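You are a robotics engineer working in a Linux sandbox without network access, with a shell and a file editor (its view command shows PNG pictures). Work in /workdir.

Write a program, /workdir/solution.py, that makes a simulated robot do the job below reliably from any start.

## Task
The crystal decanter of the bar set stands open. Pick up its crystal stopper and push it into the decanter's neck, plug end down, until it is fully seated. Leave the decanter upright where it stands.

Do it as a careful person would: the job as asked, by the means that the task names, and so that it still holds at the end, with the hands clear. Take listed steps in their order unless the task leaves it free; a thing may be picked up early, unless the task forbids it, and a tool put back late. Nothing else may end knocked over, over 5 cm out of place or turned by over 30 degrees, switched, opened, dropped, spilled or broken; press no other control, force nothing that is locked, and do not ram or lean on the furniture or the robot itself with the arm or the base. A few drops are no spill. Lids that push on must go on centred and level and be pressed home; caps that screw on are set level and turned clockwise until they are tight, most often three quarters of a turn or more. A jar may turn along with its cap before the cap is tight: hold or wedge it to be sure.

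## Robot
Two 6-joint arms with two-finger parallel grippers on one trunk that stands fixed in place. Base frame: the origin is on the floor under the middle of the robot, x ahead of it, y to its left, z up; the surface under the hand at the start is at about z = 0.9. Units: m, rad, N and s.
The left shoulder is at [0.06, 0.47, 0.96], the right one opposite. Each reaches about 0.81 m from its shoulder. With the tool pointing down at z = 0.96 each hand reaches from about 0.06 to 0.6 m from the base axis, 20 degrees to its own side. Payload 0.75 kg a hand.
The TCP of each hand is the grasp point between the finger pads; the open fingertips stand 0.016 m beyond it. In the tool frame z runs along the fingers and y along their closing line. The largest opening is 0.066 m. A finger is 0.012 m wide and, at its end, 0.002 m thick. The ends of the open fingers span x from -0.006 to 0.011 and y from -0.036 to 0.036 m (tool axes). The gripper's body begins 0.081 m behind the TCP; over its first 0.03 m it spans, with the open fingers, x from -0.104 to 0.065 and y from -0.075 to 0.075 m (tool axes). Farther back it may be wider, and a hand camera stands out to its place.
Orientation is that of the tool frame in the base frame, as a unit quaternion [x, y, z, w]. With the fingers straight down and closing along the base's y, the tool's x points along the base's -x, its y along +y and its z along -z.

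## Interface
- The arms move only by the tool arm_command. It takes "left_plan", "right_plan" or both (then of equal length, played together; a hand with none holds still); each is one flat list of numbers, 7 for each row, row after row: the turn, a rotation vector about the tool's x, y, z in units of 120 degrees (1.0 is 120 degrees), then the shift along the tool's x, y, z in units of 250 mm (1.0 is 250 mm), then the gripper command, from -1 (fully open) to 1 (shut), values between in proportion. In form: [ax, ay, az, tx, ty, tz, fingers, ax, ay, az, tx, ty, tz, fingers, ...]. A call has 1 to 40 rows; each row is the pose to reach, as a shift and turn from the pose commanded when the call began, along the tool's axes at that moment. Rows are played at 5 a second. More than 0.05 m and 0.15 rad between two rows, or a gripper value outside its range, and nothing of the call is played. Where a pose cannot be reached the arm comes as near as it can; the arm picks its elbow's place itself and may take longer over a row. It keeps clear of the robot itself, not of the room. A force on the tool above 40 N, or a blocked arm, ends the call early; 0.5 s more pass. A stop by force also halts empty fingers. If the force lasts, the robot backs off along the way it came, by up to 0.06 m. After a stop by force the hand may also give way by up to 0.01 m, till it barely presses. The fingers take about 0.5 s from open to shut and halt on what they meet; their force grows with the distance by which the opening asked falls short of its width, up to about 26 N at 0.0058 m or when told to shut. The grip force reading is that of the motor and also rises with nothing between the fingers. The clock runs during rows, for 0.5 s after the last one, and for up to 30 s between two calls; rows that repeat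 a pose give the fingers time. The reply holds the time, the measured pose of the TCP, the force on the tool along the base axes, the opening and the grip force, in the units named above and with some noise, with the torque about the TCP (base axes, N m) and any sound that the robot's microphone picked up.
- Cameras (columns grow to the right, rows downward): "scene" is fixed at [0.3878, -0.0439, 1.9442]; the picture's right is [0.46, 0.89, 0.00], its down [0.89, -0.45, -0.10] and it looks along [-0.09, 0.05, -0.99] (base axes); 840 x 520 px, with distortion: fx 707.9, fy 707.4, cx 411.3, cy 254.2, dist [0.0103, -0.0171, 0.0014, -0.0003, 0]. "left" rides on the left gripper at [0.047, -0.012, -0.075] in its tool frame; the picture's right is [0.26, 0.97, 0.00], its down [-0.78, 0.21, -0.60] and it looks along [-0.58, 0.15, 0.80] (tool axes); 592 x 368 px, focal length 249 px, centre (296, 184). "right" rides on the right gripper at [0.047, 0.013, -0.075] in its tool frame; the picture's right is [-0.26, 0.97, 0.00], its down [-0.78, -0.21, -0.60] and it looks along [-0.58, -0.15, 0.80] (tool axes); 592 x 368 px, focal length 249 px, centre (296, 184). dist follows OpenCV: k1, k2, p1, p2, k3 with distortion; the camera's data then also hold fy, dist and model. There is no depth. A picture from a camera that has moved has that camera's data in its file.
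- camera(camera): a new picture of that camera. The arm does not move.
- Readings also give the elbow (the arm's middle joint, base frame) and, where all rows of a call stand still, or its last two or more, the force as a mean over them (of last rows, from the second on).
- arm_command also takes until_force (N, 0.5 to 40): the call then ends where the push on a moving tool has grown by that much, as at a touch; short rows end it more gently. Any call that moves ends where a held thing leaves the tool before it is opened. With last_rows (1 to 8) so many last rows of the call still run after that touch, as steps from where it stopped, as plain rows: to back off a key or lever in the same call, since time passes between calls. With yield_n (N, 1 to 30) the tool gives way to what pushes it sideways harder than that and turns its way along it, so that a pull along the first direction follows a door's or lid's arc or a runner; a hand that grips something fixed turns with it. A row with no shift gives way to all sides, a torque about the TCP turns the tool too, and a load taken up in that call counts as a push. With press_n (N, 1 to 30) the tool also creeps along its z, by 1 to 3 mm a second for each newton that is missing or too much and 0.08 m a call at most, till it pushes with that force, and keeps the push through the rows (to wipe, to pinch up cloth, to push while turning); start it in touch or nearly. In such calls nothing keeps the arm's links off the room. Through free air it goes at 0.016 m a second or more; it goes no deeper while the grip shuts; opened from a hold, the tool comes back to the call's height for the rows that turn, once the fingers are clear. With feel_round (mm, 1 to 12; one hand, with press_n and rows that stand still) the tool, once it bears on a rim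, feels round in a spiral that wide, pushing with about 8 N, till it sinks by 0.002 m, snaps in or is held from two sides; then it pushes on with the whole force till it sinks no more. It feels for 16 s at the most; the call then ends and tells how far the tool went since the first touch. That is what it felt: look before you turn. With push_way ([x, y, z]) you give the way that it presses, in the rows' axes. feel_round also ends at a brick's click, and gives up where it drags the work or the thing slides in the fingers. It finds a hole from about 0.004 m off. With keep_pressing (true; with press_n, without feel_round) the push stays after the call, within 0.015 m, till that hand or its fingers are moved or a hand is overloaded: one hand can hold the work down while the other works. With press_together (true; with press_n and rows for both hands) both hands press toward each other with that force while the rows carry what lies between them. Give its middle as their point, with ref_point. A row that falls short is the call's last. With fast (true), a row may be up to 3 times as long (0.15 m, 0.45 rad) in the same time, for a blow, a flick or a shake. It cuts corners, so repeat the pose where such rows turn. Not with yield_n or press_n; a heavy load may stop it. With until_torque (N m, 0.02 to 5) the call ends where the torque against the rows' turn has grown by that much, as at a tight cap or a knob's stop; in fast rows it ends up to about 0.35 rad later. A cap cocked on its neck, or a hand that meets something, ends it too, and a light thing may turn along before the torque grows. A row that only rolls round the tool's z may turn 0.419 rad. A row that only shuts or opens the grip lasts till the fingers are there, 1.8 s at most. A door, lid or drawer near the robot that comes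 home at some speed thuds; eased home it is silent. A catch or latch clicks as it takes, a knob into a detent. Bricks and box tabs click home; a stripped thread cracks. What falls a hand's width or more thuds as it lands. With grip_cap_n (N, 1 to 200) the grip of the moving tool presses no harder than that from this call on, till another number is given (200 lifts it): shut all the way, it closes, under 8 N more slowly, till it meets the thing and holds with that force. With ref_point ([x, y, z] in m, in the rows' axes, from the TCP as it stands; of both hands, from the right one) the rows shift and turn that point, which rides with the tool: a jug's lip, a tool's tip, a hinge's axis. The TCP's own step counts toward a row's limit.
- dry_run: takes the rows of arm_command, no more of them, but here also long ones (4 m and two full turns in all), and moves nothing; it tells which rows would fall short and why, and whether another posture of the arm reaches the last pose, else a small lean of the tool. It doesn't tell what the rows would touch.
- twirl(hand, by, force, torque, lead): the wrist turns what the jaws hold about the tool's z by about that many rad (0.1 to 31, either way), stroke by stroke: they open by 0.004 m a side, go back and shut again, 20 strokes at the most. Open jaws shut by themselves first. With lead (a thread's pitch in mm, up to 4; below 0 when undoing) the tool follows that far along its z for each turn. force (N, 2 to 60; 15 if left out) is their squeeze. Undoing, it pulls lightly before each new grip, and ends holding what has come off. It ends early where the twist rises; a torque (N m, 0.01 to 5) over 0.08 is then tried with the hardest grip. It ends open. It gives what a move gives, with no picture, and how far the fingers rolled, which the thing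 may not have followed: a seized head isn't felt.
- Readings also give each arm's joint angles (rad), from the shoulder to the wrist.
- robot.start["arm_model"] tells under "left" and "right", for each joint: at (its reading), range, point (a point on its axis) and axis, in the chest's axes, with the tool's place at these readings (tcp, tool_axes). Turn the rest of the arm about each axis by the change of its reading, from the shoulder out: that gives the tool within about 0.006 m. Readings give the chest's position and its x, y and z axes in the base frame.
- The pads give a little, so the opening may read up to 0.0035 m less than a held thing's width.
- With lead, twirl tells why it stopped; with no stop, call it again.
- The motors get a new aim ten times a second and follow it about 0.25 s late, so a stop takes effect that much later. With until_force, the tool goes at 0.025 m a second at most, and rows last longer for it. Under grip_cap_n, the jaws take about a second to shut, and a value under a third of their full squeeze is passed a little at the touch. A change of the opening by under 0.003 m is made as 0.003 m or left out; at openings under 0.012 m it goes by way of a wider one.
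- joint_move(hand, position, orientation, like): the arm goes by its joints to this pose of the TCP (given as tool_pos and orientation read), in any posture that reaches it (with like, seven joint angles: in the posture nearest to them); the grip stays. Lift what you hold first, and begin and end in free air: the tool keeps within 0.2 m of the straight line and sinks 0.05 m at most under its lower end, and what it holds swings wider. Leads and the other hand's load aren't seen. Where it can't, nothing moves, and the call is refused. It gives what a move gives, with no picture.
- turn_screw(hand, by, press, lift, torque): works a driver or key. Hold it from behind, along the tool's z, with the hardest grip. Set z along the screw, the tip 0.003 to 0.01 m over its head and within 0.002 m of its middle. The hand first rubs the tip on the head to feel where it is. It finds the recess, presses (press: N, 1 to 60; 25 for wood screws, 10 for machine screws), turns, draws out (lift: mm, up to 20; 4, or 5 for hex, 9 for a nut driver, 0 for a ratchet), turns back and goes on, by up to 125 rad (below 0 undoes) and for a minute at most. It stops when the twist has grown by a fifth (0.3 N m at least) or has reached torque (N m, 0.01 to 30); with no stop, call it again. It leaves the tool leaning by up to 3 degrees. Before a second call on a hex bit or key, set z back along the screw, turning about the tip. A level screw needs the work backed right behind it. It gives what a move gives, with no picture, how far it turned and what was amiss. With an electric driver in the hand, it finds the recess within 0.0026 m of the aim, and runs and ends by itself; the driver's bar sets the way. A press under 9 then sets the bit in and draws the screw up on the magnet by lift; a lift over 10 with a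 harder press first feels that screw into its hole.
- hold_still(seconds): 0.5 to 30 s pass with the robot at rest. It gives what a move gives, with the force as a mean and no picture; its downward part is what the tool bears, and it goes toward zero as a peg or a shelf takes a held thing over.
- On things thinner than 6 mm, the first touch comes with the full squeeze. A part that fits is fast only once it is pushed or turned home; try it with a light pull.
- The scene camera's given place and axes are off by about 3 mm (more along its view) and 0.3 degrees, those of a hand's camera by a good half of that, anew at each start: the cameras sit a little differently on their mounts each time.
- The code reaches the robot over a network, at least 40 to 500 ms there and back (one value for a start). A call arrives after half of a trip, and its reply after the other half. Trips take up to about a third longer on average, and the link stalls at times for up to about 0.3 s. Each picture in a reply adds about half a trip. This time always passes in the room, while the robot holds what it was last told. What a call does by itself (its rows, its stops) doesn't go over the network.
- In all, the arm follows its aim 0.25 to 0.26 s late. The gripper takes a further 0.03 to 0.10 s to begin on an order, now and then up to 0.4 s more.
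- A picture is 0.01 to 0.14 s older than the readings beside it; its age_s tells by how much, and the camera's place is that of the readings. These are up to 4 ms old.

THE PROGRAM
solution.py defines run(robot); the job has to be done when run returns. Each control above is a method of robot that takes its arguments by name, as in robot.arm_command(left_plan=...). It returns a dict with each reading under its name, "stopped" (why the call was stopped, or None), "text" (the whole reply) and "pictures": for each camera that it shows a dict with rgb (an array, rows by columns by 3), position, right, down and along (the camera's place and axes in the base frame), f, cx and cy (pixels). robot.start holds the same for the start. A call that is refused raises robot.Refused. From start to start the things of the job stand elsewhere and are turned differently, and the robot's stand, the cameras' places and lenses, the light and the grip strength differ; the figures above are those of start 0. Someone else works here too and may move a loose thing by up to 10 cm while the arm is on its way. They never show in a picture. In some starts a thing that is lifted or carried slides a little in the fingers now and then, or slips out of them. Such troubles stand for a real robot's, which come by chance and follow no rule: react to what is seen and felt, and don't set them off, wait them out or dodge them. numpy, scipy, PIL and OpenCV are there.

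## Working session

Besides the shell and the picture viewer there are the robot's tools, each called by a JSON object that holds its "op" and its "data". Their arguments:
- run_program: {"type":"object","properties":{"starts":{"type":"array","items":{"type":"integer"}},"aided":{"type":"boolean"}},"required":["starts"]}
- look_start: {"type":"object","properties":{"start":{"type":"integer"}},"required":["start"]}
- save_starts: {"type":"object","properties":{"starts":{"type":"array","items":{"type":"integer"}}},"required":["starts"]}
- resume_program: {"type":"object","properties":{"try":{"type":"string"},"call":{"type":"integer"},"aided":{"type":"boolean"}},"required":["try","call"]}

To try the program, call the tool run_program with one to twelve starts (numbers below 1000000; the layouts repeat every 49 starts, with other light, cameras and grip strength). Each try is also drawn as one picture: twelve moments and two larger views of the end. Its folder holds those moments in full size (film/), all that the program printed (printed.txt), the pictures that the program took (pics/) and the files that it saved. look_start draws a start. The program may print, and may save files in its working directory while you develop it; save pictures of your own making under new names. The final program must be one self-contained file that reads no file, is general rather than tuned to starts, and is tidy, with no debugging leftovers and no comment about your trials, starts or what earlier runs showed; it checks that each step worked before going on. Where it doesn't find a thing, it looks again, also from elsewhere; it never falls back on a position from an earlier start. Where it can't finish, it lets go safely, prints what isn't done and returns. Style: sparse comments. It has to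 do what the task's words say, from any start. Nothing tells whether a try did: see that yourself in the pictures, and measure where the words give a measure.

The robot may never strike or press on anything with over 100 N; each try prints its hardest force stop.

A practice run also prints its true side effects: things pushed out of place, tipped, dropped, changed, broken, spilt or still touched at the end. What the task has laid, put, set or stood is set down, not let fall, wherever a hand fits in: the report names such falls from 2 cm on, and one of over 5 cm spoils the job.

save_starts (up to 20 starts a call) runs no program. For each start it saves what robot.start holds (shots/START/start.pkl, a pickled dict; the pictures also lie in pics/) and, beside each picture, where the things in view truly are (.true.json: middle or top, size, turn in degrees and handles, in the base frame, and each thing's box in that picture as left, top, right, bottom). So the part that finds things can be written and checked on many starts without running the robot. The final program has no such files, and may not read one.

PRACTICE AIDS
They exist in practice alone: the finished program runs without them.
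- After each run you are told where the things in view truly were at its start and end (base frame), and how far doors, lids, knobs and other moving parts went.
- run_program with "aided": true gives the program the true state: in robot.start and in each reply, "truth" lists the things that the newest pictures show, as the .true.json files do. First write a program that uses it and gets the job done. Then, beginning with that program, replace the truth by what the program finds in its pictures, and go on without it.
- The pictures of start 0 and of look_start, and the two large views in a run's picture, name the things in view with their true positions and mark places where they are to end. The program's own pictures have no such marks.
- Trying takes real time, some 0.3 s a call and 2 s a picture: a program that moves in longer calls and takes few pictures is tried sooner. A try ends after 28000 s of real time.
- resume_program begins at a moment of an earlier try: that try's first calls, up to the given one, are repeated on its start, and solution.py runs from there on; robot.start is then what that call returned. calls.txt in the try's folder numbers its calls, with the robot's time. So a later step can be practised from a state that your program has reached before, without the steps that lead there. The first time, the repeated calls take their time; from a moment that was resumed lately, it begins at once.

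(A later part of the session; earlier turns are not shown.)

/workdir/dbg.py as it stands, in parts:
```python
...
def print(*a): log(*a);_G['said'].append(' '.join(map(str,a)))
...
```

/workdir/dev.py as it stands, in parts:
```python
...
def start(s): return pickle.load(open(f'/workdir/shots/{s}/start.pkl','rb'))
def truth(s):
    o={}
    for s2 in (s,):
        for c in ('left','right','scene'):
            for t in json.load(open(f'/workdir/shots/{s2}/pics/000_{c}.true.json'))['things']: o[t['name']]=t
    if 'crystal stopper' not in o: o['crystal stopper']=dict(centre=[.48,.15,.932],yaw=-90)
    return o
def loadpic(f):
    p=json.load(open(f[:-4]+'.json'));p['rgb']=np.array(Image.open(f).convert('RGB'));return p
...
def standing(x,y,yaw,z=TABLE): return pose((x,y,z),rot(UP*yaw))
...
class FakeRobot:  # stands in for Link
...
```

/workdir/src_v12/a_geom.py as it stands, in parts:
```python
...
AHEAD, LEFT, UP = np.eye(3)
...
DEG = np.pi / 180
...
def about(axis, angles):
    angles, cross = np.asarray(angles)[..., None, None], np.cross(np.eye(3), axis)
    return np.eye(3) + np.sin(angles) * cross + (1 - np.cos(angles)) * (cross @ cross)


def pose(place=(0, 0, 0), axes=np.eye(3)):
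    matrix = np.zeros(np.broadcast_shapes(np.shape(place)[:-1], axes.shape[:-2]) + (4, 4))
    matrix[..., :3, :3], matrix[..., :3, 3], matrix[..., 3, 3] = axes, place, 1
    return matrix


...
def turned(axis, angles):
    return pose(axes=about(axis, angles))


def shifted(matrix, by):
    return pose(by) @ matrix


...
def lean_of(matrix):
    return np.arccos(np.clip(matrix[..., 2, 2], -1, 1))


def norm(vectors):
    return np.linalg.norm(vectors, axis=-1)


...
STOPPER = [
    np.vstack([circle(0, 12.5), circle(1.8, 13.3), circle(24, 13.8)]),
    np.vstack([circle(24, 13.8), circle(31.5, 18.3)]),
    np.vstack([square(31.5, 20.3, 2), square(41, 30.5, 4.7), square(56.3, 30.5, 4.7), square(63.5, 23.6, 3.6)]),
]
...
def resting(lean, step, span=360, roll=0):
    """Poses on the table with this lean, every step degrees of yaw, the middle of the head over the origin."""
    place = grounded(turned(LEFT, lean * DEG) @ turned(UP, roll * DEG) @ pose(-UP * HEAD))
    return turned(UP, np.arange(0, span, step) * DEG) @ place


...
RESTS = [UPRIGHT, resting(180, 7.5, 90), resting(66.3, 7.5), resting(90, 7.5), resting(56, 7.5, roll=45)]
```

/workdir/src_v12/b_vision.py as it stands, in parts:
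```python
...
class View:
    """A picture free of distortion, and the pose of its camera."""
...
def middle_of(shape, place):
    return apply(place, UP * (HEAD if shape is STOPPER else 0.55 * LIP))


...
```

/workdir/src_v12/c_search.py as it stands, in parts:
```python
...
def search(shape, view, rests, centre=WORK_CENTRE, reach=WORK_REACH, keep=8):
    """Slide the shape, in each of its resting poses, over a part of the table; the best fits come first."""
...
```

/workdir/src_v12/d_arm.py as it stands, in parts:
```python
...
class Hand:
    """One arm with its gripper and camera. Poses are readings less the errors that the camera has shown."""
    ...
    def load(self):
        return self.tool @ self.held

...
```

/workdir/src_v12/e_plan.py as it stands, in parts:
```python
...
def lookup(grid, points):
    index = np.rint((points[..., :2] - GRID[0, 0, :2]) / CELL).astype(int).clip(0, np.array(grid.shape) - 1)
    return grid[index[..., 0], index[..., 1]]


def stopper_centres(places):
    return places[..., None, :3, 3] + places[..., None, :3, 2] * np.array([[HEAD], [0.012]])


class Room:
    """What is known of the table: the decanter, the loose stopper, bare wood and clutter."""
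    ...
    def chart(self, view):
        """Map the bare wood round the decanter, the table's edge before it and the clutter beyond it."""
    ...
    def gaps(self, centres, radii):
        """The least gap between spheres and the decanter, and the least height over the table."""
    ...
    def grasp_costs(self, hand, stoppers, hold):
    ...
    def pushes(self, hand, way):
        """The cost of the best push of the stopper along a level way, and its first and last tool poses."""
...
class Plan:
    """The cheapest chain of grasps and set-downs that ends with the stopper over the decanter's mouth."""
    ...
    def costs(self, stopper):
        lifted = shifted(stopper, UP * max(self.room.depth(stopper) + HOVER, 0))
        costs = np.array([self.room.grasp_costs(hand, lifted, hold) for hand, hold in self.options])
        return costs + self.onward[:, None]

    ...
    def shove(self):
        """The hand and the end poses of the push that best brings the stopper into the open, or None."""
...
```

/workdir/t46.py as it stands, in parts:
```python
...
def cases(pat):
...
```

View /workdir/pics/a.jpg

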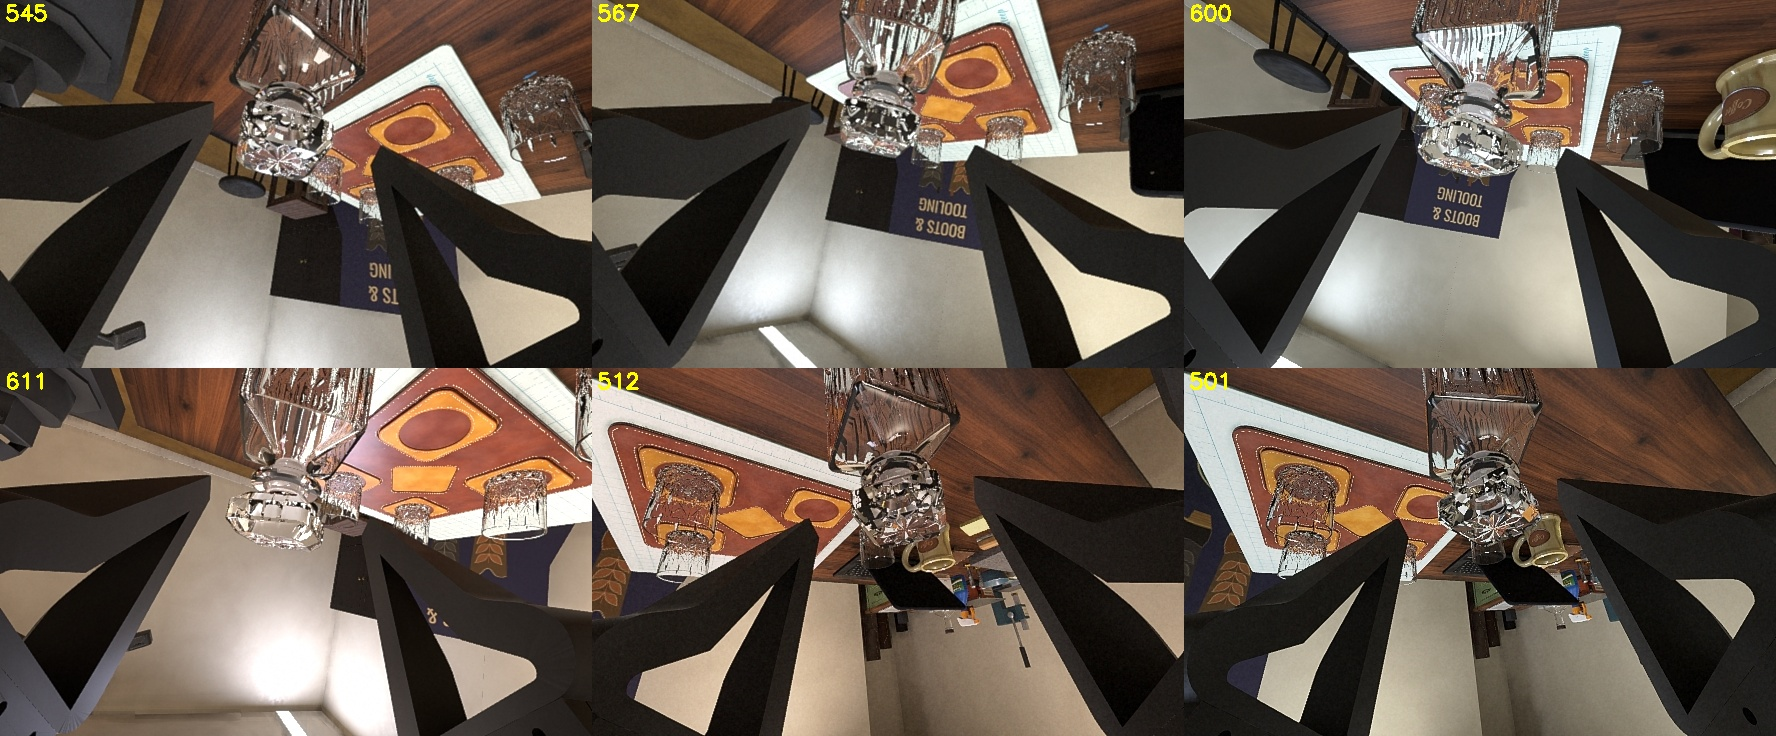

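View /workdir/runs/060_start512/film.png

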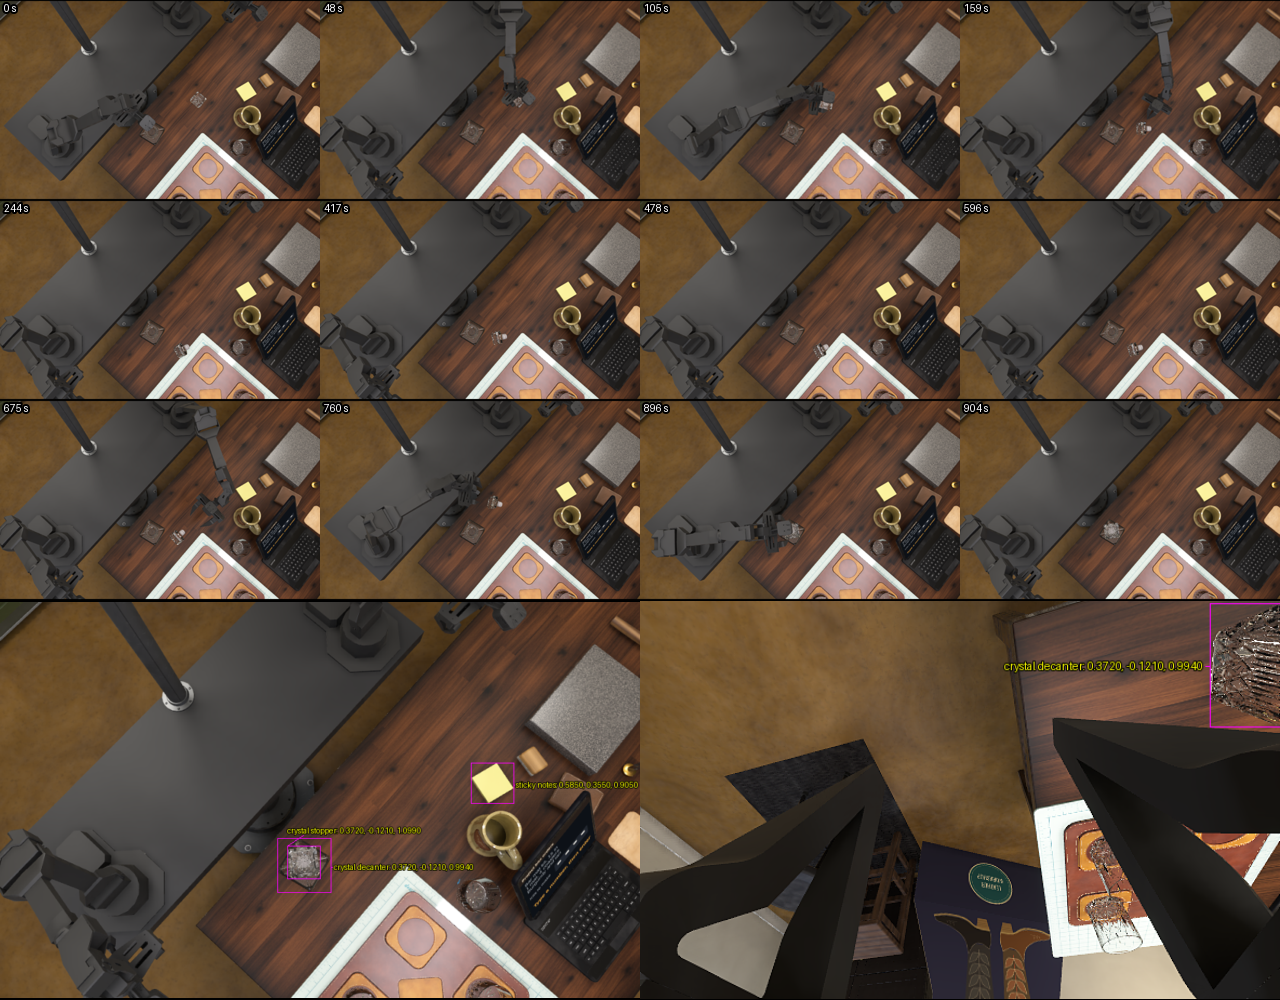

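```bash
cd /workdir && python - <<'E'
import cv2,glob,numpy as np,json
F=sorted(glob.glob('/workdir/runs/060_start512/pics/*scene.png'))
print(len(F))
ims=[];last=None
for f in F:
    im=cv2.imread(f)[190:440,330:620]
    if last is not None and (np.abs(im.astype(int)-last).max(2)>50).sum()<150: continue
    last=im.astype(int);im=im.copy()
    cv2.putText(im,f.split('/')[-1][:3],(5,20),0,.6,(0,255,255),2);ims.append(im)
print(len(ims))
ims=ims[:30];ims+=[ims[0]*0]*(-len(ims)%6)
cv2.imwrite('/workdir/pics/a.jpg',np.vstack([np.hstack(ims[i:i+6]) for i in range(0,len(ims),6)]))
E
```

```text
39
37
```

View /workdir/pics/a.jpg

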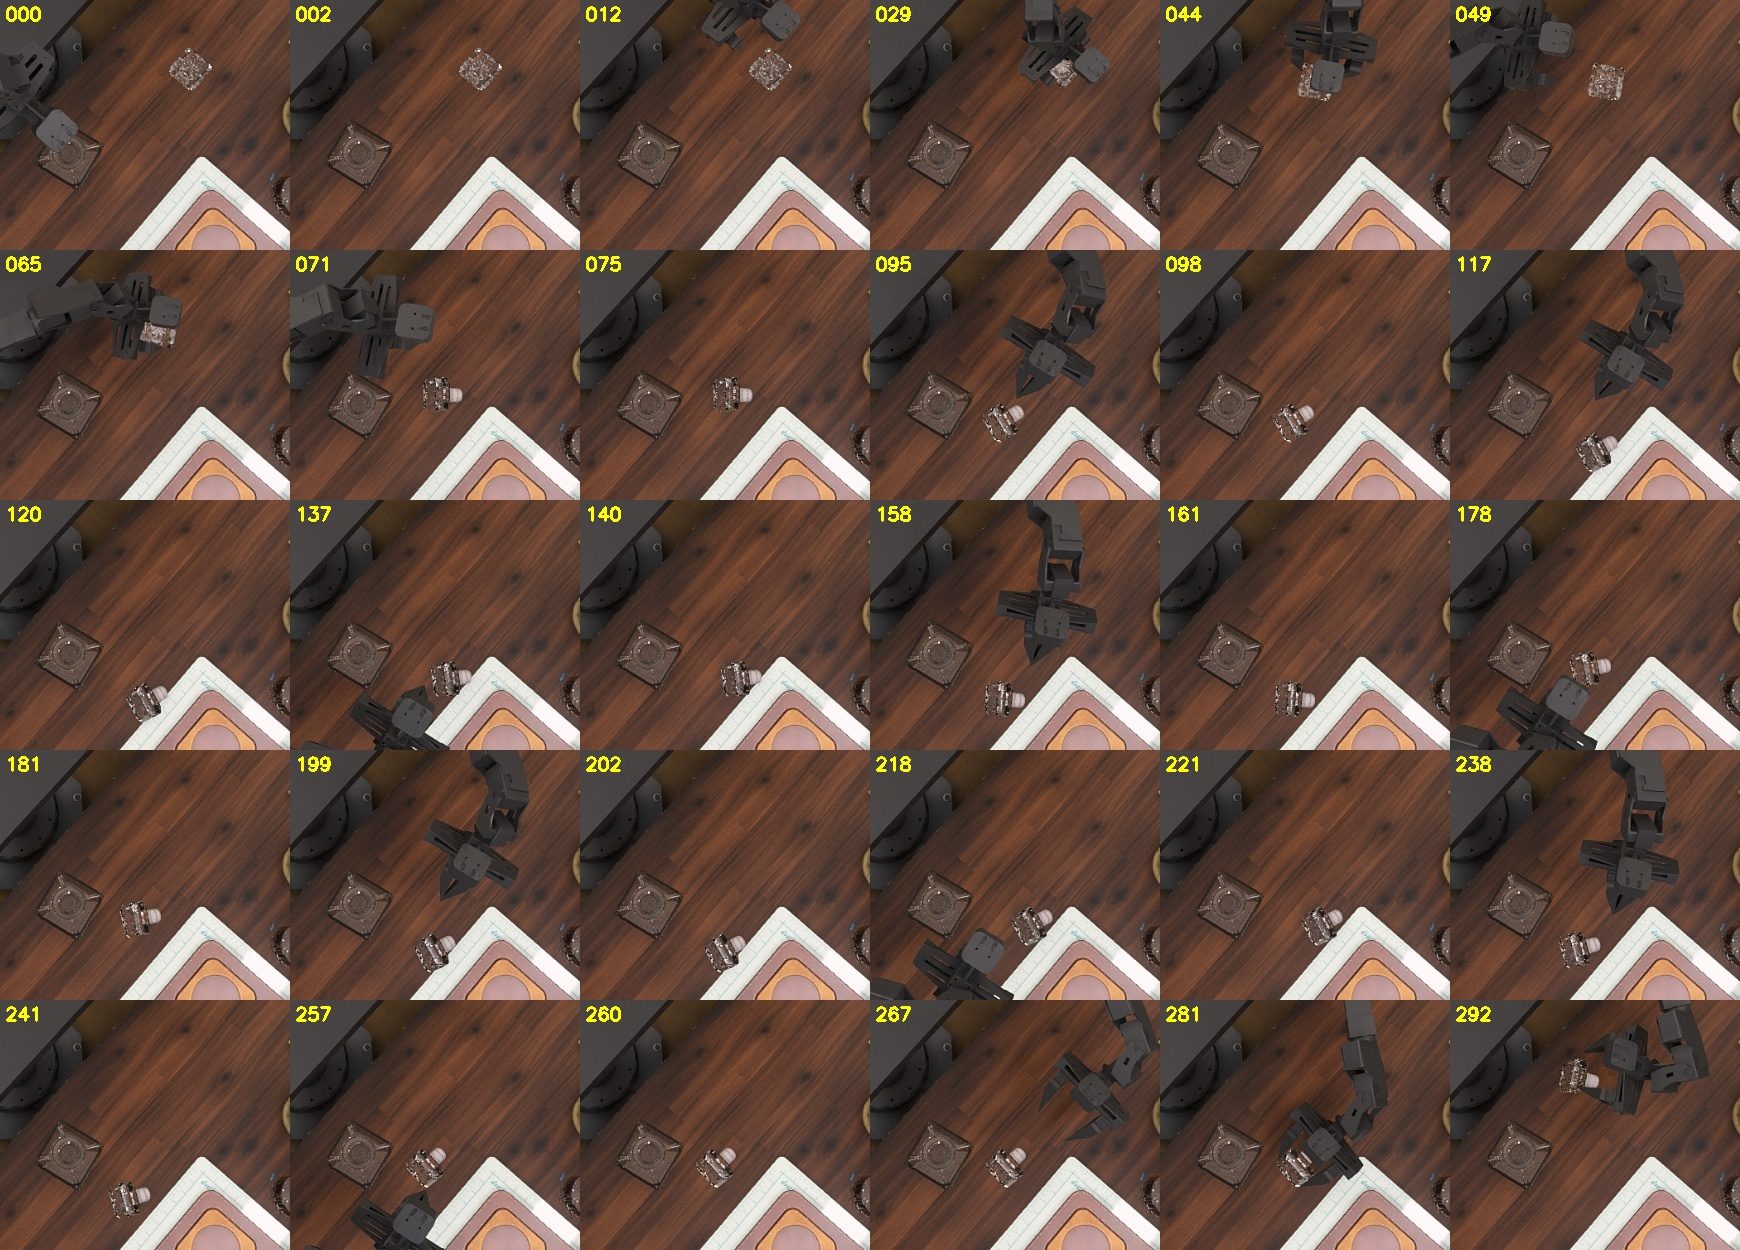

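```bash
cd /workdir && cp solution.py final_v2.py && grep -l "shove" t*.py x*.py; cat dev.py | head -50; cat ed.py; for f in $(grep -l "shove" t*.py); do echo "## $f"; cat $f; done
```

```text
t10.py
t26.py
import glob,pickle,json,time
from PIL import Image
for _f in sorted(glob.glob('/workdir/src/[a-y]_*.py')): exec(compile(open(_f).read(),_f,'exec'))
np.set_printoptions(precision=2,suppress=True,linewidth=200)
STARTS=sorted(int(p.split('/')[-2]) for p in glob.glob('/workdir/shots/*/start.pkl'))
def start(s): return pickle.load(open(f'/workdir/shots/{s}/start.pkl','rb'))
def truth(s):
    o={}
    for s2 in (s,):
        for c in ('left','right','scene'):
            for t in json.load(open(f'/workdir/shots/{s2}/pics/000_{c}.true.json'))['things']: o[t['name']]=t
    if 'crystal stopper' not in o: o['crystal stopper']=dict(centre=[.48,.15,.932],yaw=-90)
    return o
def loadpic(f):
    p=json.load(open(f[:-4]+'.json'));p['rgb']=np.array(Image.open(f).convert('RGB'));return p
def draw(v,pts,box=None,S=3,size=130,gamma=.75):
    uv=v.project(pts);m=(uv.min(0)+uv.max(0))/2 if box is None else box
    M=np.array([[S,0,S*(size/2-m[0])],[0,S,S*(size/2-m[1])]])
    im=cv2.warpAffine(((v.rgb/255)**gamma*255).astype(np.uint8),M,(int(size*S),int(size*S)),flags=cv2.INTER_CUBIC)
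    for p,ok in zip(uv@M[:,:2].T+M[:,2],v.shows(uv)): cv2.circle(im,(int(round(p[0])),int(round(p[1]))),1,(0,255,0) if ok else (255,0,255),-1)
    return im
def tile(ims,cols):
    ims=list(ims)
    while len(ims)%cols: ims.append(np.zeros_like(ims[0]))
    return np.vstack([np.hstack(ims[i:i+cols]) for i in range(0,len(ims),cols)])
def label(im,t):
    cv2.putText(im,t,(3,14),0,.45,(255,255,0),1,cv2.LINE_AA);return im
def save(im,f='/workdir/pics/a.jpg'): Image.fromarray(im).save(f,quality=90)
def standing(x,y,yaw,z=TABLE): return pose((x,y,z),rot(UP*yaw))
def yaw_of(m): return np.arctan2(m[1,0]-m[0,1],m[0,0]+m[1,1])
class FakeRobot:  # stands in for Link
    def __init__(s,n): s.start=start(n)
def sub(f,a,b,n=1):
    f='/workdir/src/'+f if '/' not in f and f[1]=='_' else f
    s=open(f).read();assert s.count(a)>=1,(f,a);assert n==0 or s.count(a)==n,(f,a,s.count(a));open(f,'w').write(s.replace(a,b))
def block(f,a,b,new):
    f='/workdir/src/'+f
    s=open(f).read();i=s.index(a);j=s.index(b,i) if b else len(s);open(f,'w').write(s[:i]+new+s[j:])
A,E_,J,V,C,G='d_arm.py','e_plan.py','f_job.py','b_vision.py','c_search.py','a_geom.py'
## t10.py
from dev import *
import sys
rng=np.random.default_rng(1)
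def chain(room,hands):
    t0=time.time();P=Plan(room,hands);t1=time.time()-t0
    S=room.stopper;o='%.1fs'%t1
    for k in range(6):
        G=P.grasp(S)
        if G is None:
            t0=time.time()
            try: h,a,b=P.shove()
            except Trouble: o+=' !!';break
            w=(b-a)[:3,3];w/=norm(w);c=np.degrees(np.arctan2(w[1],w[0]))
            o+=' NUDGE %s c%.1f tilt %.0f %.1fs'%(h.name[0],c,180-lean_of(a)/DEG,time.time()-t0)
            S=room.stopper=shifted(S,w*.06);o+=' d%.0f'%(1000*norm((middle_of(STOPPER,S)-room.decanter[:3,3])[:2]));continue
        h,g=G
        h.held=inv(g);tool=S@g
        o+=' | %s tilt %.0f ease %.2f'%(h.name[0],180-lean_of(tool)/DEG,h.arm.ease(h.joints(tool)))
        S=P.stand(h)
        if S is None:
            c,m=room.insertion(h,h.held);o+=' => tilt %.0f cost %.1f'%(180-lean_of(m@g)/DEG,c);break
        o+=' -> (%.2f %.2f L%.0f) tilt %.0f'%(*S[:2,3],lean_of(S)/DEG,180-lean_of(S@g)/DEG)
        if lean_of(S)>80*DEG:
            m=middle_of(STOPPER,S);yaw=np.arctan2(S[1,2],S[0,2]);S=pose(m*(1,1,0))@turned(UP,yaw)@resting(rng.choice([90,66.3]),360)[0]
            o+='L%.0f'%(lean_of(S)/DEG)
        room.stopper=S;h.held=None;P=Plan(room,hands)
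    h=None
    for h in hands: h.held=None
    return o
for s in range(int(sys.argv[1]),49,6):
    r=FakeRobot(s);T=truth(s);v=View(r.start['pictures']['scene'])
    if s==25: T['crystal stopper']['centre']=[.53,.15]
    room=Room();t=T['crystal decanter'];room.decanter=standing(*t['centre'][:2],t['yaw']*DEG);room.stopper=standing(*T['crystal stopper']['centre'][:2],0)
    room.chart(v)
    hands=[Hand(r,n) for n in ('left','right')]
    for lean in (180,66.3,56):
        a,b=np.array(T['crystal stopper']['centre'][:2]),room.decanter[:2,3]
        while True:
            xy=b+rng.normal(size=2)*.06
            if norm(xy-b)>.088 and lookup(room.bare,np.r_[xy,0])>.03: break
        yaw=rng.uniform(0,360)
        room.stopper=pose((*xy,0))@turned(UP,yaw*DEG)@resting(lean,360,roll=45*(lean==56))[0]
        print(s,'%.0f@%.0f'%(1000*norm(b-xy),np.degrees(np.arctan2(*(xy-b)[::-1]))),'L%.0f y%.0f'%(lean,yaw),chain(room,hands),flush=True)
## t26.py
from dev import *
import sys
rng=np.random.default_rng(1)
def chain(room,hands):
    t0=time.time();P=Plan(room,hands);t1=time.time()-t0
    S=room.stopper;o='%.1fs'%t1
    for k in range(6):
        G=P.grasp(S)
        if G is None:
            t0=time.time()
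            try: h,a,b=P.shove()
            except Trouble: o+=' !!';break
            w=(b-a)[:3,3];w/=norm(w);c=np.degrees(np.arctan2(w[1],w[0]))
            o+=' NUDGE %s c%.1f tilt %.0f %.1fs'%(h.name[0],c,180-lean_of(a)/DEG,time.time()-t0)
            S=room.stopper=shifted(S,w*.06);o+=' d%.0f'%(1000*norm((middle_of(STOPPER,S)-room.decanter[:3,3])[:2]));continue
        h,g=G
        h.held=inv(g);tool=S@g
        o+=' | %s tilt %.0f ease %.2f'%(h.name[0],180-lean_of(tool)/DEG,h.arm.ease(h.joints(tool)))
        S=P.stand(h)
        if S is None:
            c,m=room.insertion(h,h.held);o+=' => tilt %.0f cost %.1f elbow %.2f'%(180-lean_of(m@g)/DEG,c,h.joints(shifted(m,UP*.012)@g)[2]);break
        o+=' -> (%.2f %.2f L%.0f) tilt %.0f'%(*S[:2,3],lean_of(S)/DEG,180-lean_of(S@g)/DEG)
        if lean_of(S)>80*DEG:
            m=middle_of(STOPPER,S);yaw=np.arctan2(S[1,2],S[0,2]);S=pose(m*(1,1,0))@turned(UP,yaw)@resting(rng.choice([90,66.3]),360)[0]
            o+='L%.0f'%(lean_of(S)/DEG)
        room.stopper=S;h.held=None;P=Plan(room,hands)
    h=None
    for h in hands: h.held=None
    return o
if sys.argv[1]=='old':
    for _f in sorted(glob.glob('/workdir/src_v7/[a-y]_*.py')): exec(compile(open(_f).read(),_f,'exec'))
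for s in sorted({s%49:s for s in STARTS[::-1]}.values()):
    r=FakeRobot(s);T=truth(s);v=View(r.start['pictures']['scene'])
    if s in(25,74): T['crystal stopper']['centre']=[.53,.15]
    room=Room();t=T['crystal decanter'];room.decanter=standing(*t['centre'][:2],t['yaw']*DEG);room.stopper=standing(*T['crystal stopper']['centre'][:2],0)
    room.chart(v)
    print(s,chain(room,[Hand(r,n) for n in ('left','right')])[4:],flush=True)
```

```bash
cd /workdir && cat > t50.py <<'E'
from dev import *
import sys
def setup(s):
    r=FakeRobot(s);T=truth(s);v=View(r.start['pictures']['scene'])
    if s==25: T['crystal stopper']['centre']=[.53,.15]
    room=Room();t=T['crystal decanter'];room.decanter=standing(*t['centre'][:2],t['yaw']*DEG);room.stopper=standing(*T['crystal stopper']['centre'][:2],0)
    room.chart(v);return room,[Hand(r,n) for n in ('left','right')]
def lying(x,y,yaw,lean=66.3): return pose((x,y,0))@turned(UP,yaw*DEG)@resting(lean,360)[0]
if __name__=='__main__':
    room,hands=setup(int(sys.argv[1]));print(room.decanter[:3,3])
    room.stopper=lying(.43,.1,0);P=Plan(room,hands)
    ys=np.arange(.2,-.3,-.03)
    print('     ',' '.join('%4.0f'%(y*100) for y in ys))
    for x in np.arange(.29,.54,.03):
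        row=[]
        for y in ys:
            S=np.array([lying(x,y,a) for a in range(0,360,15)])
            if room.gaps(middle_of(STOPPER,S[0])[None],np.array([.03]))[0]<0: row.append('   D');continue
            c=np.array([room.grasp_costs(h,S,hold).min(-1)+o for (h,hold),o in zip(P.options,P.onward)]).min(0)
            row.append('%4.0f'%(100*np.isfinite(c).mean()))
        print('%.2f '%x,' '.join(row),flush=True)
    for xy,yaw in (((.43,.02),243),((.44,-.03),260),((.48,-.06),260),((.47,-.01),250),((.45,-.05),243)):
        room.stopper=lying(*xy,yaw);print(xy,'grasp',P.costs(room.stopper).min())
        for h in hands:
            print('  ',h.name[0],' '.join('%d:%.1f'%(a,c) for a in range(0,360,20) for c in [room.pushes(h,about(UP,a*DEG)@AHEAD)[0]] if np.isfinite(c)))
E
time python t50.py 22
```

```text
[ 0.37 -0.12  0.9 ]
        20   17   14   11    8    5    2   -1   -4   -7  -10  -13  -16  -19  -22  -25  -28
0.29   100  100  100  100  100  100  100  100   83   46   25   29   42   67   88  100  100
0.32   100  100  100  100  100  100  100   83   46    D    D    D    D    D   67  100  100
0.35   100  100  100  100  100  100   92   75   25    D    D    D    D    D   50   92  100
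0.38   100  100  100  100  100  100   92   58   17    D    D    D    D    D   58   96  100
0.41   100  100  100  100  100   83   75   58    D    D    D    D    D    D   58  100  100
0.44   100  100  100  100   92   83   75   46   17    0    D    D    D   38   67  100  100
0.47   100  100  100   92   92   75   67   42   21    0    0    0    8   42   75  100  100
0.50   100  100  100   83   75   75   67   42   25    8    0    8   25   62   96  100  100
0.53    92   92   83   83   75   58   58   50   33   25   25   29   46   83   92  100  100
(0.43, 0.02) grasp 3.344541016595776
   l 0:0.9 20:1.4 40:2.7 160:2.6 180:1.3 200:1.0 220:1.0 240:1.2 260:1.0 280:1.0 300:1.0 320:0.9 340:0.9
   r 0:2.2 20:3.7
(0.44, -0.03) grasp 3.873899456343466
   l 0:1.4 20:3.4 200:1.8 220:2.5 240:2.7 260:2.1 280:1.4 300:1.7 320:1.8 340:1.3
   r 
(0.48, -0.06) grasp inf
   l 0:6.9 300:20.0 320:7.9 340:6.4
   r 
(0.47, -0.01) grasp 9.711720804121317
   l 0:1.3 20:1.9 200:2.7 220:1.1 240:1.3 260:1.3 280:1.1 300:1.3 320:1.5 340:1.6
   r 
(0.45, -0.05) grasp inf
   l 0:2.6 200:3.8 340:3.0
   r 
real	0m16.183s
user	0m16.251s
sys	0m0.048s
```

```bash
cd /workdir && cat > t51.py <<'E'
from t50 import *
room,hands=setup(22)
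for n in (75,98,120,140,161,181,202,221,241,260):
    v=View(loadpic('runs/060_start512/pics/%03d_scene.png'%n))
    F=search(STOPPER,v,np.vstack(RESTS[2:4]),(0.45,-0.02),(0.08,0.08),keep=3);S,sc=F[0]
    m=middle_of(STOPPER,S);room.stopper=S;room.chart(v);P=Plan(room,hands)
    G=min(room.grasp_costs(h,S,hold).min() for h,hold in P.options)
    print(n,'%.2f'%sc,m*1000,'yaw %.0f lean %.0f'%(np.degrees(np.arctan2(S[1,2],S[0,2]))%360,lean_of(S)/DEG),'cost %.1f any %.1f'%(P.costs(S).min(),G))
    for h in hands:
        print('     ',h.name[0],' '.join('%d:%.1f/%.0f'%(a,c,min(99,P.costs(shifted(S,w*.06)).min())) for a in range(0,360,20) for w in [about(UP,a*DEG)@AHEAD] for c in [room.pushes(h,w)[0]] if np.isfinite(c)))
E
time python t51.py
```

```text
75 0.38 [462.92 -10.99 931.03] yaw 224 lean 66 cost inf any inf
      l 0:1.1/99 20:1.9/99 200:1.6/99 220:1.2/99 240:1.1/99 260:1.1/99 280:1.1/99 300:1.1/99 320:1.2/99 340:1.2/99
      r 
98 0.41 [475.24 -70.7  931.03] yaw 254 lean 66 cost inf any inf
      l 340:6.2/9
      r 
120 0.40 [528.92 -95.23 931.03] yaw 253 lean 66 cost inf any inf
      l 
      r 40:19.0/8 60:7.2/8 80:7.0/99 100:6.9/99 120:7.9/99
140 0.32 [518.03 -48.01 931.03] yaw 232 lean 66 cost inf any inf
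      l 240:5.1/99 260:3.4/99 280:2.6/99 300:5.1/99 320:11.2/8
      r 80:15.8/99 100:7.2/99
161 0.26 [497.11 -88.7  930.5 ] yaw 135 lean 90 cost inf any inf
      l 
      r 100:7.7/99
181 0.41 [476.41 -59.85 931.03] yaw 233 lean 66 cost inf any inf
      l 0:5.1/99 300:7.6/99 320:5.8/99 340:5.1/99
      r 
202 0.39 [527.02 -98.05 931.03] yaw 253 lean 66 cost inf any inf
      l 
      r 40:9.5/8 60:7.3/7 80:7.0/99 100:6.4/99 120:8.4/99
221 0.40 [517.91 -39.34 931.03] yaw 249 lean 66 cost inf any inf
      l 0:14.2/8 240:3.3/99 260:2.5/99 280:2.4/99 300:5.2/7 320:11.9/7
      r 100:8.1/99
241 0.26 [501.25 -91.11 930.5 ] yaw 113 lean 90 cost inf any 6.9
      l 
      r 80:8.5/6 100:7.6/4
260 0.43 [475.44 -59.   931.03] yaw 263 lean 66 cost 9.3 any 5.6
      l 0:5.1/6 300:7.2/99 320:5.7/8 340:4.3/6
      r 
real	0m27.645s
user	0m28.296s
sys	0m0.321s
```

```bash
cd /workdir && for f in runs/0[3-5]*/printed.txt; do l=$(tail -1 $f); if echo "$l" | grep -q "nud"; then echo "$(basename $(dirname $f)) n=$(echo "$l" | grep -o nud | wc -l) forced=$(echo "$l" | grep -c DROP) ok=$(echo "$l" | grep -c 'is seated')"; fi; done | column -c 200; ls -d runs/0[3-5]* | wc -l; python - <<'E'
import cv2,glob,numpy as np,json
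F=sorted(glob.glob('/workdir/runs/060_start611/pics/*scene.png'))
ims=[]
for f in F:
    im=cv2.imread(f)[130:440,330:680].copy()
    cv2.putText(im,f.split('/')[-1][:3],(5,20),0,.6,(0,255,255),2);ims.append(im)
print(len(ims))
ims=ims[:20];ims+=[ims[0]*0]*(-len(ims)%5)
cv2.imwrite('/workdir/pics/a.jpg',np.vstack([np.hstack(ims[i:i+5]) for i in range(0,len(ims),5)]))
E
```

```text
248
20bash: column: command not found
```

View /workdir/pics/a.jpg

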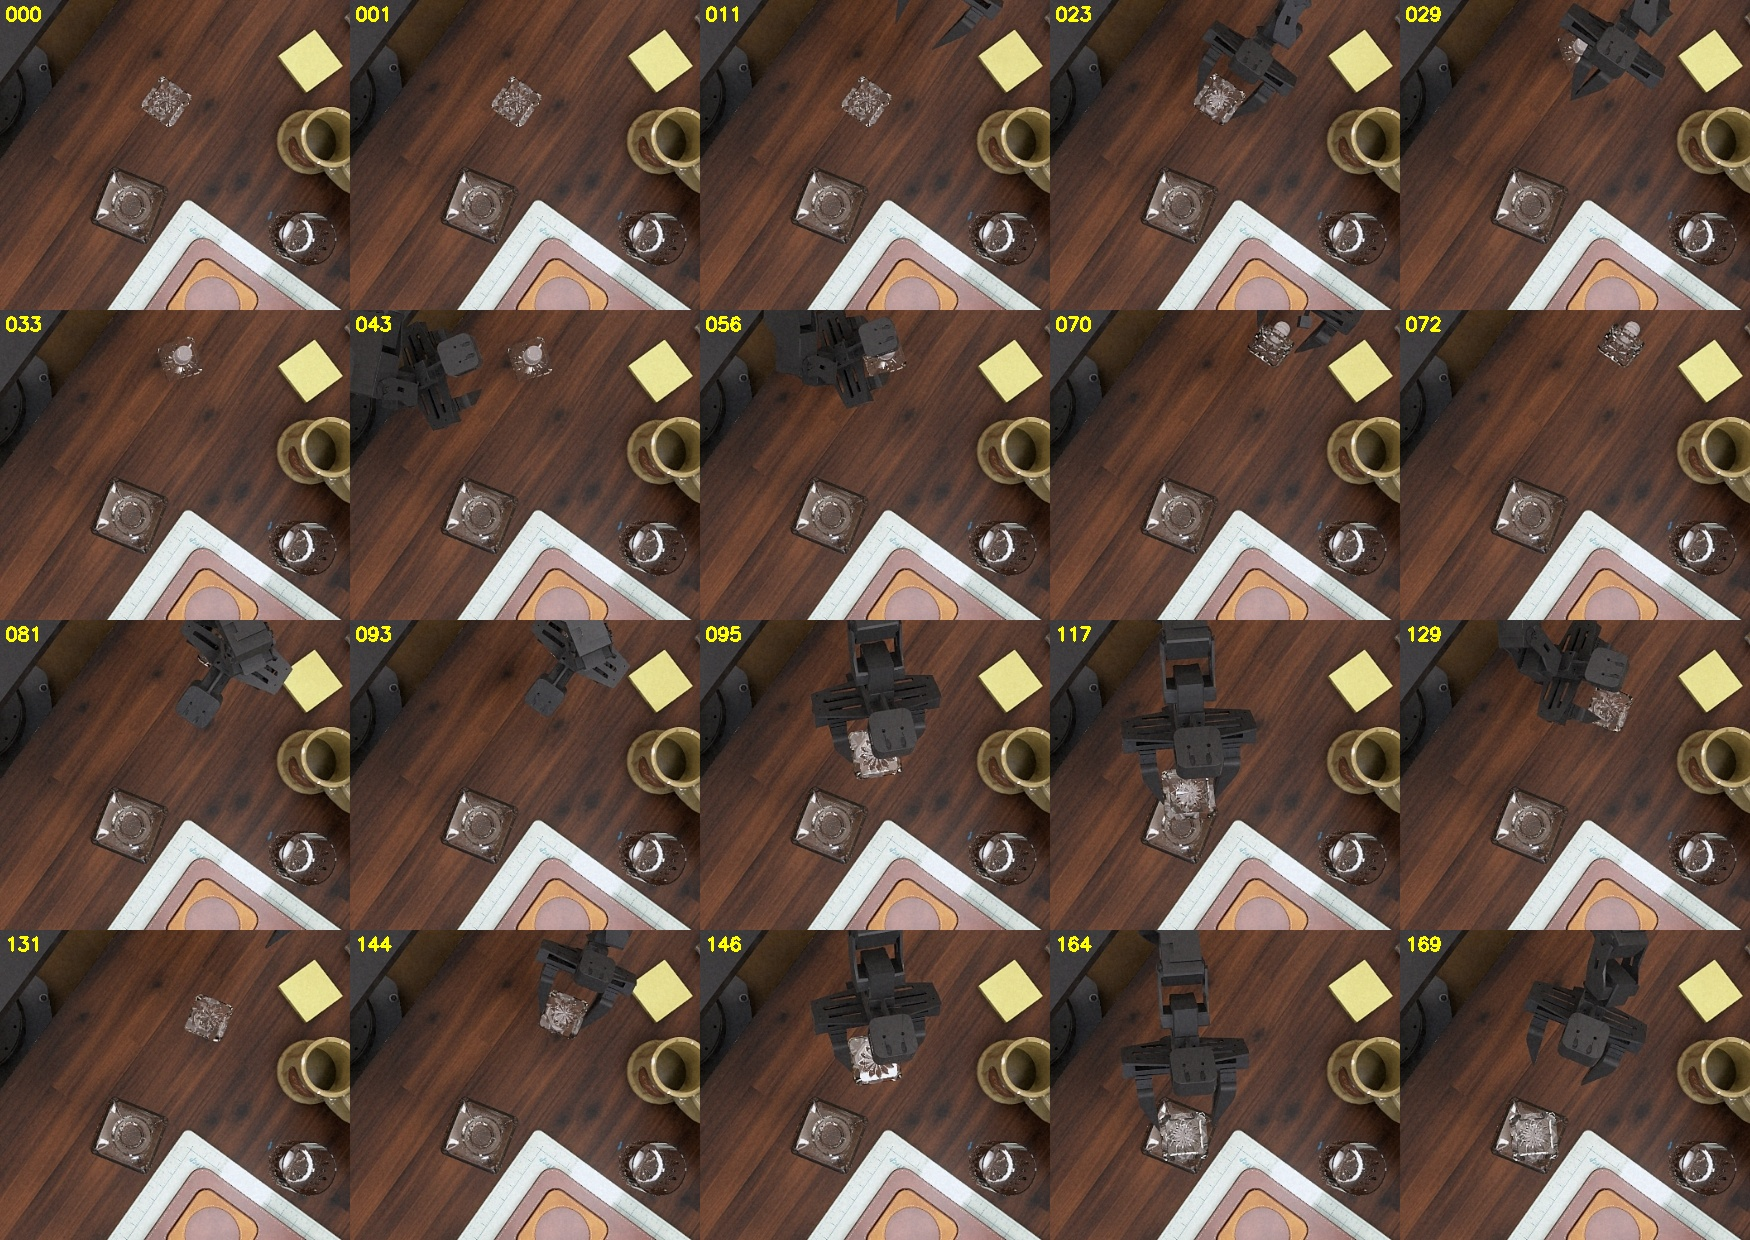

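```bash
cd /workdir && for f in runs/0[2-5]*/printed.txt; do l=$(tail -1 $f); if echo "$l" | grep -q "nud"; then echo -n "$(basename $(dirname $f)) n=$(echo "$l" | grep -o nud | wc -l) forced=$(echo "$l" | grep -c DROP) ok=$(echo "$l" | grep -c 'is seated'); "; fi; done; echo; ls -d runs/0[2-5]* | wc -l; grep -A12 "== nudge" runs/059_start17/log.txt | cut -c1-200 | head -40; grep -h "TRUE sto\|== nudge" runs/059_start44/log.txt | cut -c1-150| grep -B1 -A2 nudge
```

```text
023_start19 n=1 forced=0 ok=1; 028_start31 n=4 forced=0 ok=0; 028_start32 n=2 forced=0 ok=0; 031_start31 n=4 forced=0 ok=0; 031_start32 n=3 forced=0 ok=1; 032_start41 n=1 forced=0 ok=1; 042_start204 n=3 forced=0 ok=0; 051_start27 n=1 forced=0 ok=1; 054_start15 n=2 forced=1 ok=1; 054_start16 n=10 forced=0 ok=0; 054_start19 n=2 forced=1 ok=0; 054_start24 n=11 forced=1 ok=0; 054_start26 n=2 forced=1 ok=1; 054_start7 n=5 forced=1 ok=0; 055_start15 n=1 forced=0 ok=1; 056_start14 n=15 forced=1 ok=0; 056_start17 n=1 forced=1 ok=1; 056_start33 n=3 forced=1 ok=0; 056_start43 n=1 forced=1 ok=0; 057_start23 n=1 forced=1 ok=1; 057_start43 n=1 forced=1 ok=1; 057_start44 n=19 forced=1 ok=0; 059_start17 n=2 forced=1 ok=1; 059_start44 n=2 forced=1 ok=1; 
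285
== nudge t 68.0 call 35 left (array([428.8, 110.4, 934. ]), 128) (array([444.5,  21.8, 934. ]), 128)
    call 36 t 76.8 [0.4255, 0.1044, 1.1106] [-24.0, 11.8, -12.2] 0.0658 elbow 0.764 follow<_ff<move 
  look left placed [ 1.7  0.3  0.6 -0.2 -0.1  0.2]
    call 41 t 90.7 [0.4275, 0.021, 0.9155] [-7.6, 7.8, 3.8] 0.0 elbow 0.929 follow<_ff<line 
    call 42 t 91.9 [0.4256, 0.0306, 0.9061] [24.0, -17.2, -3.4] 0.0 elbow 0.977 follow<_ff<line 
    call 43 t 94.1 [0.4251, 0.0322, 0.9331] [-1.2, -0.7, -8.3] 0.0 elbow 0.929 follow<_ff<line 
    call 44 t 97.3 [0.4287, 0.0308, 1.0053] [3.9, -2.9, -5.9] 0.0 elbow 0.752 follow<_ff<line 
    call 45 t 101.2 [0.4022, 0.0666, 1.1058] [2.7, -2.7, -6.3] 0.0 elbow 0.775 follow<_ff<line 
    TRUE sto [0.458, -0.005, 0.932] y134.0 t180 dec [0.317, 0.031, 0.994] y-128.0 t0
== survey t 101.2 call 46
    TRUE dec [0.317, 0.031, 0.994] y-128.0 t0
  search 1.3s [('0.31', [321.0, 29.0], 0), ('0.30', [321.0, 29.0], 0), ('0.23', [314.0, 21.0], 0), ('0.17', [268.0, 17.0], 0)]
    TRUE sto [0.458, -0.005, 0.932] y134.0 t180 dec [0.317, 0.031, 0.994] y-128.0 t0
--
== nudge t 119.7 call 53 left (array([486.8,  55. , 934. ]), 128) (array([471.2, -33.6, 934. ]), 128)
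    call 54 t 127.0 [0.4643, 0.0648, 1.1143] [-24.0, 12.9, -12.1] 0.0658 elbow 0.754 follow<_ff<move 
  look left placed [ 0.7  0.   0.2 -0.   0.1  0.1]
    call 59 t 141.1 [0.457, -0.038, 0.9171] [-20.5, 18.2, -0.8] 0.0 elbow 0.906 follow<_ff<line 
    call 60 t 142.2 [0.457, -0.0283, 0.9063] [23.1, -19.4, -2.6] 0.0 elbow 0.946 follow<_ff<line 
    call 61 t 144.5 [0.459, -0.0261, 0.9338] [8.9, -6.8, -6.2] 0.0 elbow 0.885 follow<_ff<line 
    call 62 t 147.5 [0.459, -0.0215, 1.0009] [0.0, -1.0, -8.8] 0.0 elbow 0.771 follow<_ff<line 
    call 63 t 151.5 [0.4318, 0.0115, 1.1095] [12.5, -11.1, 2.1] 0.0 elbow 0.759 follow<_ff<line 
    TRUE sto [0.43, -0.043, 0.932] y114.0 t180 dec [0.317, 0.031, 0.994] y-128.0 t0
== survey t 151.5 call 64
    TRUE dec [0.317, 0.031, 0.994] y-128.0 t0
  search 1.5s [('0.32', [321.0, 29.0], 0), ('0.31', [321.0, 29.0], 0), ('0.23', [314.0, 21.0], 0), ('0.17', [268.0, 46.0], 0)]
    TRUE sto [0.43, -0.043, 0.932] y114.0 t180 dec [0.317, 0.031, 0.994] y-128.0 t0
    TRUE sto [0.405, -0.008, 0.924] y-132.0 t65 dec [0.424, -0.112, 0.994] y164.0 t0
== nudge t 146.3 call 63 left (array([355., -67., 934.]), 128) (array([400. ,  10.9, 934. ]), 128)
    TRUE sto [0.435, 0.027, 0.924] y-141.0 t65 dec [0.424, -0.112, 0.994] y164.0 t0
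    TRUE sto [0.435, 0.027, 0.924] y-141.0 t65 dec [0.424, -0.112, 0.994] y164.0 t0
== nudge t 206.8 call 82 left (array([510.2,   2.2, 934. ]), 128) (array([406.8,  39.9, 934. ]), 128)
    TRUE sto [0.378, 0.029, 0.924] y-99.0 t65 dec [0.424, -0.112, 0.994] y164.0 t0
    TRUE sto [0.378, 0.029, 0.924] y-99.0 t65 dec [0.424, -0.112, 0.994] y164.0 t0
```

```bash
cd /workdir && cat > t52.py <<'E'
from t50 import *
import dev,t50
def rest(x,y,yaw,lean): return pose((x,y,0))@turned(UP,yaw*DEG)@resting(lean,360,roll=45*(lean==56))[0]
def make():
    rng=np.random.default_rng(5);cases=[];n=0
    for s in range(49):
        room,hands=setup(s);a=room.stopper[:2,3].copy();b=room.decanter[:2,3];plans={}
        for k in range(30):
            lean=rng.choice([66.3,90,180,56,0],p=[.55,.1,.25,.05,.05]);t=rng.uniform(0,1)
            xy=a+(b-a)*t+rng.normal(size=2)*(.03+.04*t);yaw=rng.uniform(0,360);S=rest(*xy,yaw,lean)
            m=middle_of(STOPPER,S)
            if room.gaps(stopper_centres(S),np.array([.031,.013]))[0]<0 or lookup(room.inland,m)<.02 or m[0]>.56: continue
            room.stopper=S;key=(lean>30)+(lean>120)*1
            if key not in plans: plans[key]=Plan(room,hands)
            n+=1
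            if not np.isfinite(plans[key].costs(S).min()): cases.append((s,*xy,yaw,lean))
        print(s,len(cases),n,flush=True)
    pickle.dump(cases,open('cases.pkl','wb'))
if __name__=='__main__': make()
E
time python t52.py | tail -2
```

```text
47 197 996
48 199 1012
real	2m55.153s
user	2m55.050s
sys	0m0.326s
```

```bash
cd /workdir && cat > t53.py <<'E'
from t52 import *
cases=pickle.load(open('cases.pkl','rb'))
def simulate(shove,sel,tag,most=10):
    out=[];cache={}
    for i in sel:
        s,x,y,yaw,lean=cases[i];rng=np.random.default_rng(i)
        if s not in cache: cache={s:(setup(s),{})}
        (room,hands),plans=cache[s];o='';res=None;t0=time.time();room.pushed=[]
        for k in range(most+1):
            room.stopper=S=rest(x,y,yaw,lean);key=(lean>30)+(lean>120)*1
            if key not in plans: plans[key]=Plan(room,hands)
            P=plans[key]
            if np.isfinite(P.costs(S).min()): res=k;break
            if k==most: res=98;break
            p=shove(P)
            if p is None: res=99;break
            h,a,b=p[:3];w=(b-a)[:3,3];w[2]=0;w/=norm(w);m=middle_of(STOPPER,S)
            d=(b[:3,3]-m)@w+.033+rng.normal()*.01;n=np.cross(UP,w);off=(b[:3,3]-m)@n
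            g=m+w*d+n*(rng.normal()*.2*d-off)
            yaw+=rng.normal()*25*(d/.06)**.5
            for _ in range(40):
                gap=room.gaps(stopper_centres(rest(*g[:2],yaw,lean)),np.array([.031,.013]))[0]
                if gap>0: break
                r=(g-room.decanter[:3,3])*(1,1,0);g=g+r/norm(r)*.002
            x,y=g[:2];o+=' %s%.0f/%.0f'%(h.name[0],np.degrees(np.arctan2(w[1],w[0]))%360,d*1000)
            if lookup(room.inland,g)<.005: res=97;break
        c=cases[i];r=np.array(c[1:3])-room.decanter[:2,3]
        print(tag,i,'s%d D(%.2f %.2f) %.0f@%.0f L%.0f'%(s,*room.decanter[:2,3],norm(r)*1000,np.degrees(np.arctan2(r[1],r[0]))%360,c[4]),'=>',res,o,'%.0fs'%(time.time()-t0),flush=True)
if __name__=='__main__':
    simulate(Plan.shove,range(int(sys.argv[1]),len(cases),4),'A')
E
export OMP_NUM_THREADS=1 OPENBLAS_NUM_THREADS=1; (python t53.py 0 > sA0.txt & python t53.py 2 > sA2.txt; wait); cat sA0.txt sA2.txt | awk '{for(i=1;i<=NF;i++) if($i=="=>") print $(i+1)}' | sort -n | uniq -c | tr '\n' ';'; cat sA0.txt sA2.txt | grep "=> 9[789]" | cut -c1-170
```

```text
     44 1;     26 2;      4 3;      2 4;      1 5;      2 6;     21 99;A 12 s2 D(0.48 -0.14) 180@67 L66 => 99  l240/58 l300/65 5s
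A 36 s8 D(0.47 0.05) 88@25 L66 => 99  2s
A 40 s9 D(0.40 0.01) 92@27 L180 => 99  l340/47 3s
A 60 s15 D(0.34 -0.03) 91@12 L66 => 99  2s
A 88 s21 D(0.45 -0.10) 86@17 L66 => 99  2s
A 100 s24 D(0.45 -0.08) 106@33 L66 => 99  2s
A 108 s26 D(0.40 -0.01) 160@33 L90 => 99  l20/87 l220/46 l20/39 l40/83 9s
A 112 s27 D(0.42 -0.14) 118@35 L66 => 99  2s
A 116 s27 D(0.42 -0.14) 101@37 L66 => 99  1s
A 120 s29 D(0.44 0.05) 130@22 L66 => 99  l300/52 4s
A 132 s30 D(0.44 -0.09) 103@19 L66 => 99  2s
A 144 s33 D(0.35 -0.16) 88@35 L66 => 99  2s
A 168 s40 D(0.36 -0.14) 76@39 L66 => 99  2s
A 180 s43 D(0.43 -0.09) 151@36 L90 => 99  l20/62 5s
A 184 s44 D(0.42 -0.11) 101@46 L180 => 99  l340/53 4s
A 6 s2 D(0.48 -0.14) 79@317 L66 => 99  r20/69 3s
A 74 s18 D(0.39 -0.03) 125@19 L66 => 99  l280/60 r20/56 r100/58 l240/66 r80/55 l260/60 12s
A 114 s27 D(0.42 -0.14) 199@59 L66 => 99  l240/49 l240/67 6s
A 142 s32 D(0.46 -0.20) 125@60 L90 => 99  2s
A 154 s37 D(0.42 -0.00) 79@356 L180 => 99  2s
A 178 s42 D(0.41 -0.14) 89@70 L66 => 99  l340/57 3s
```

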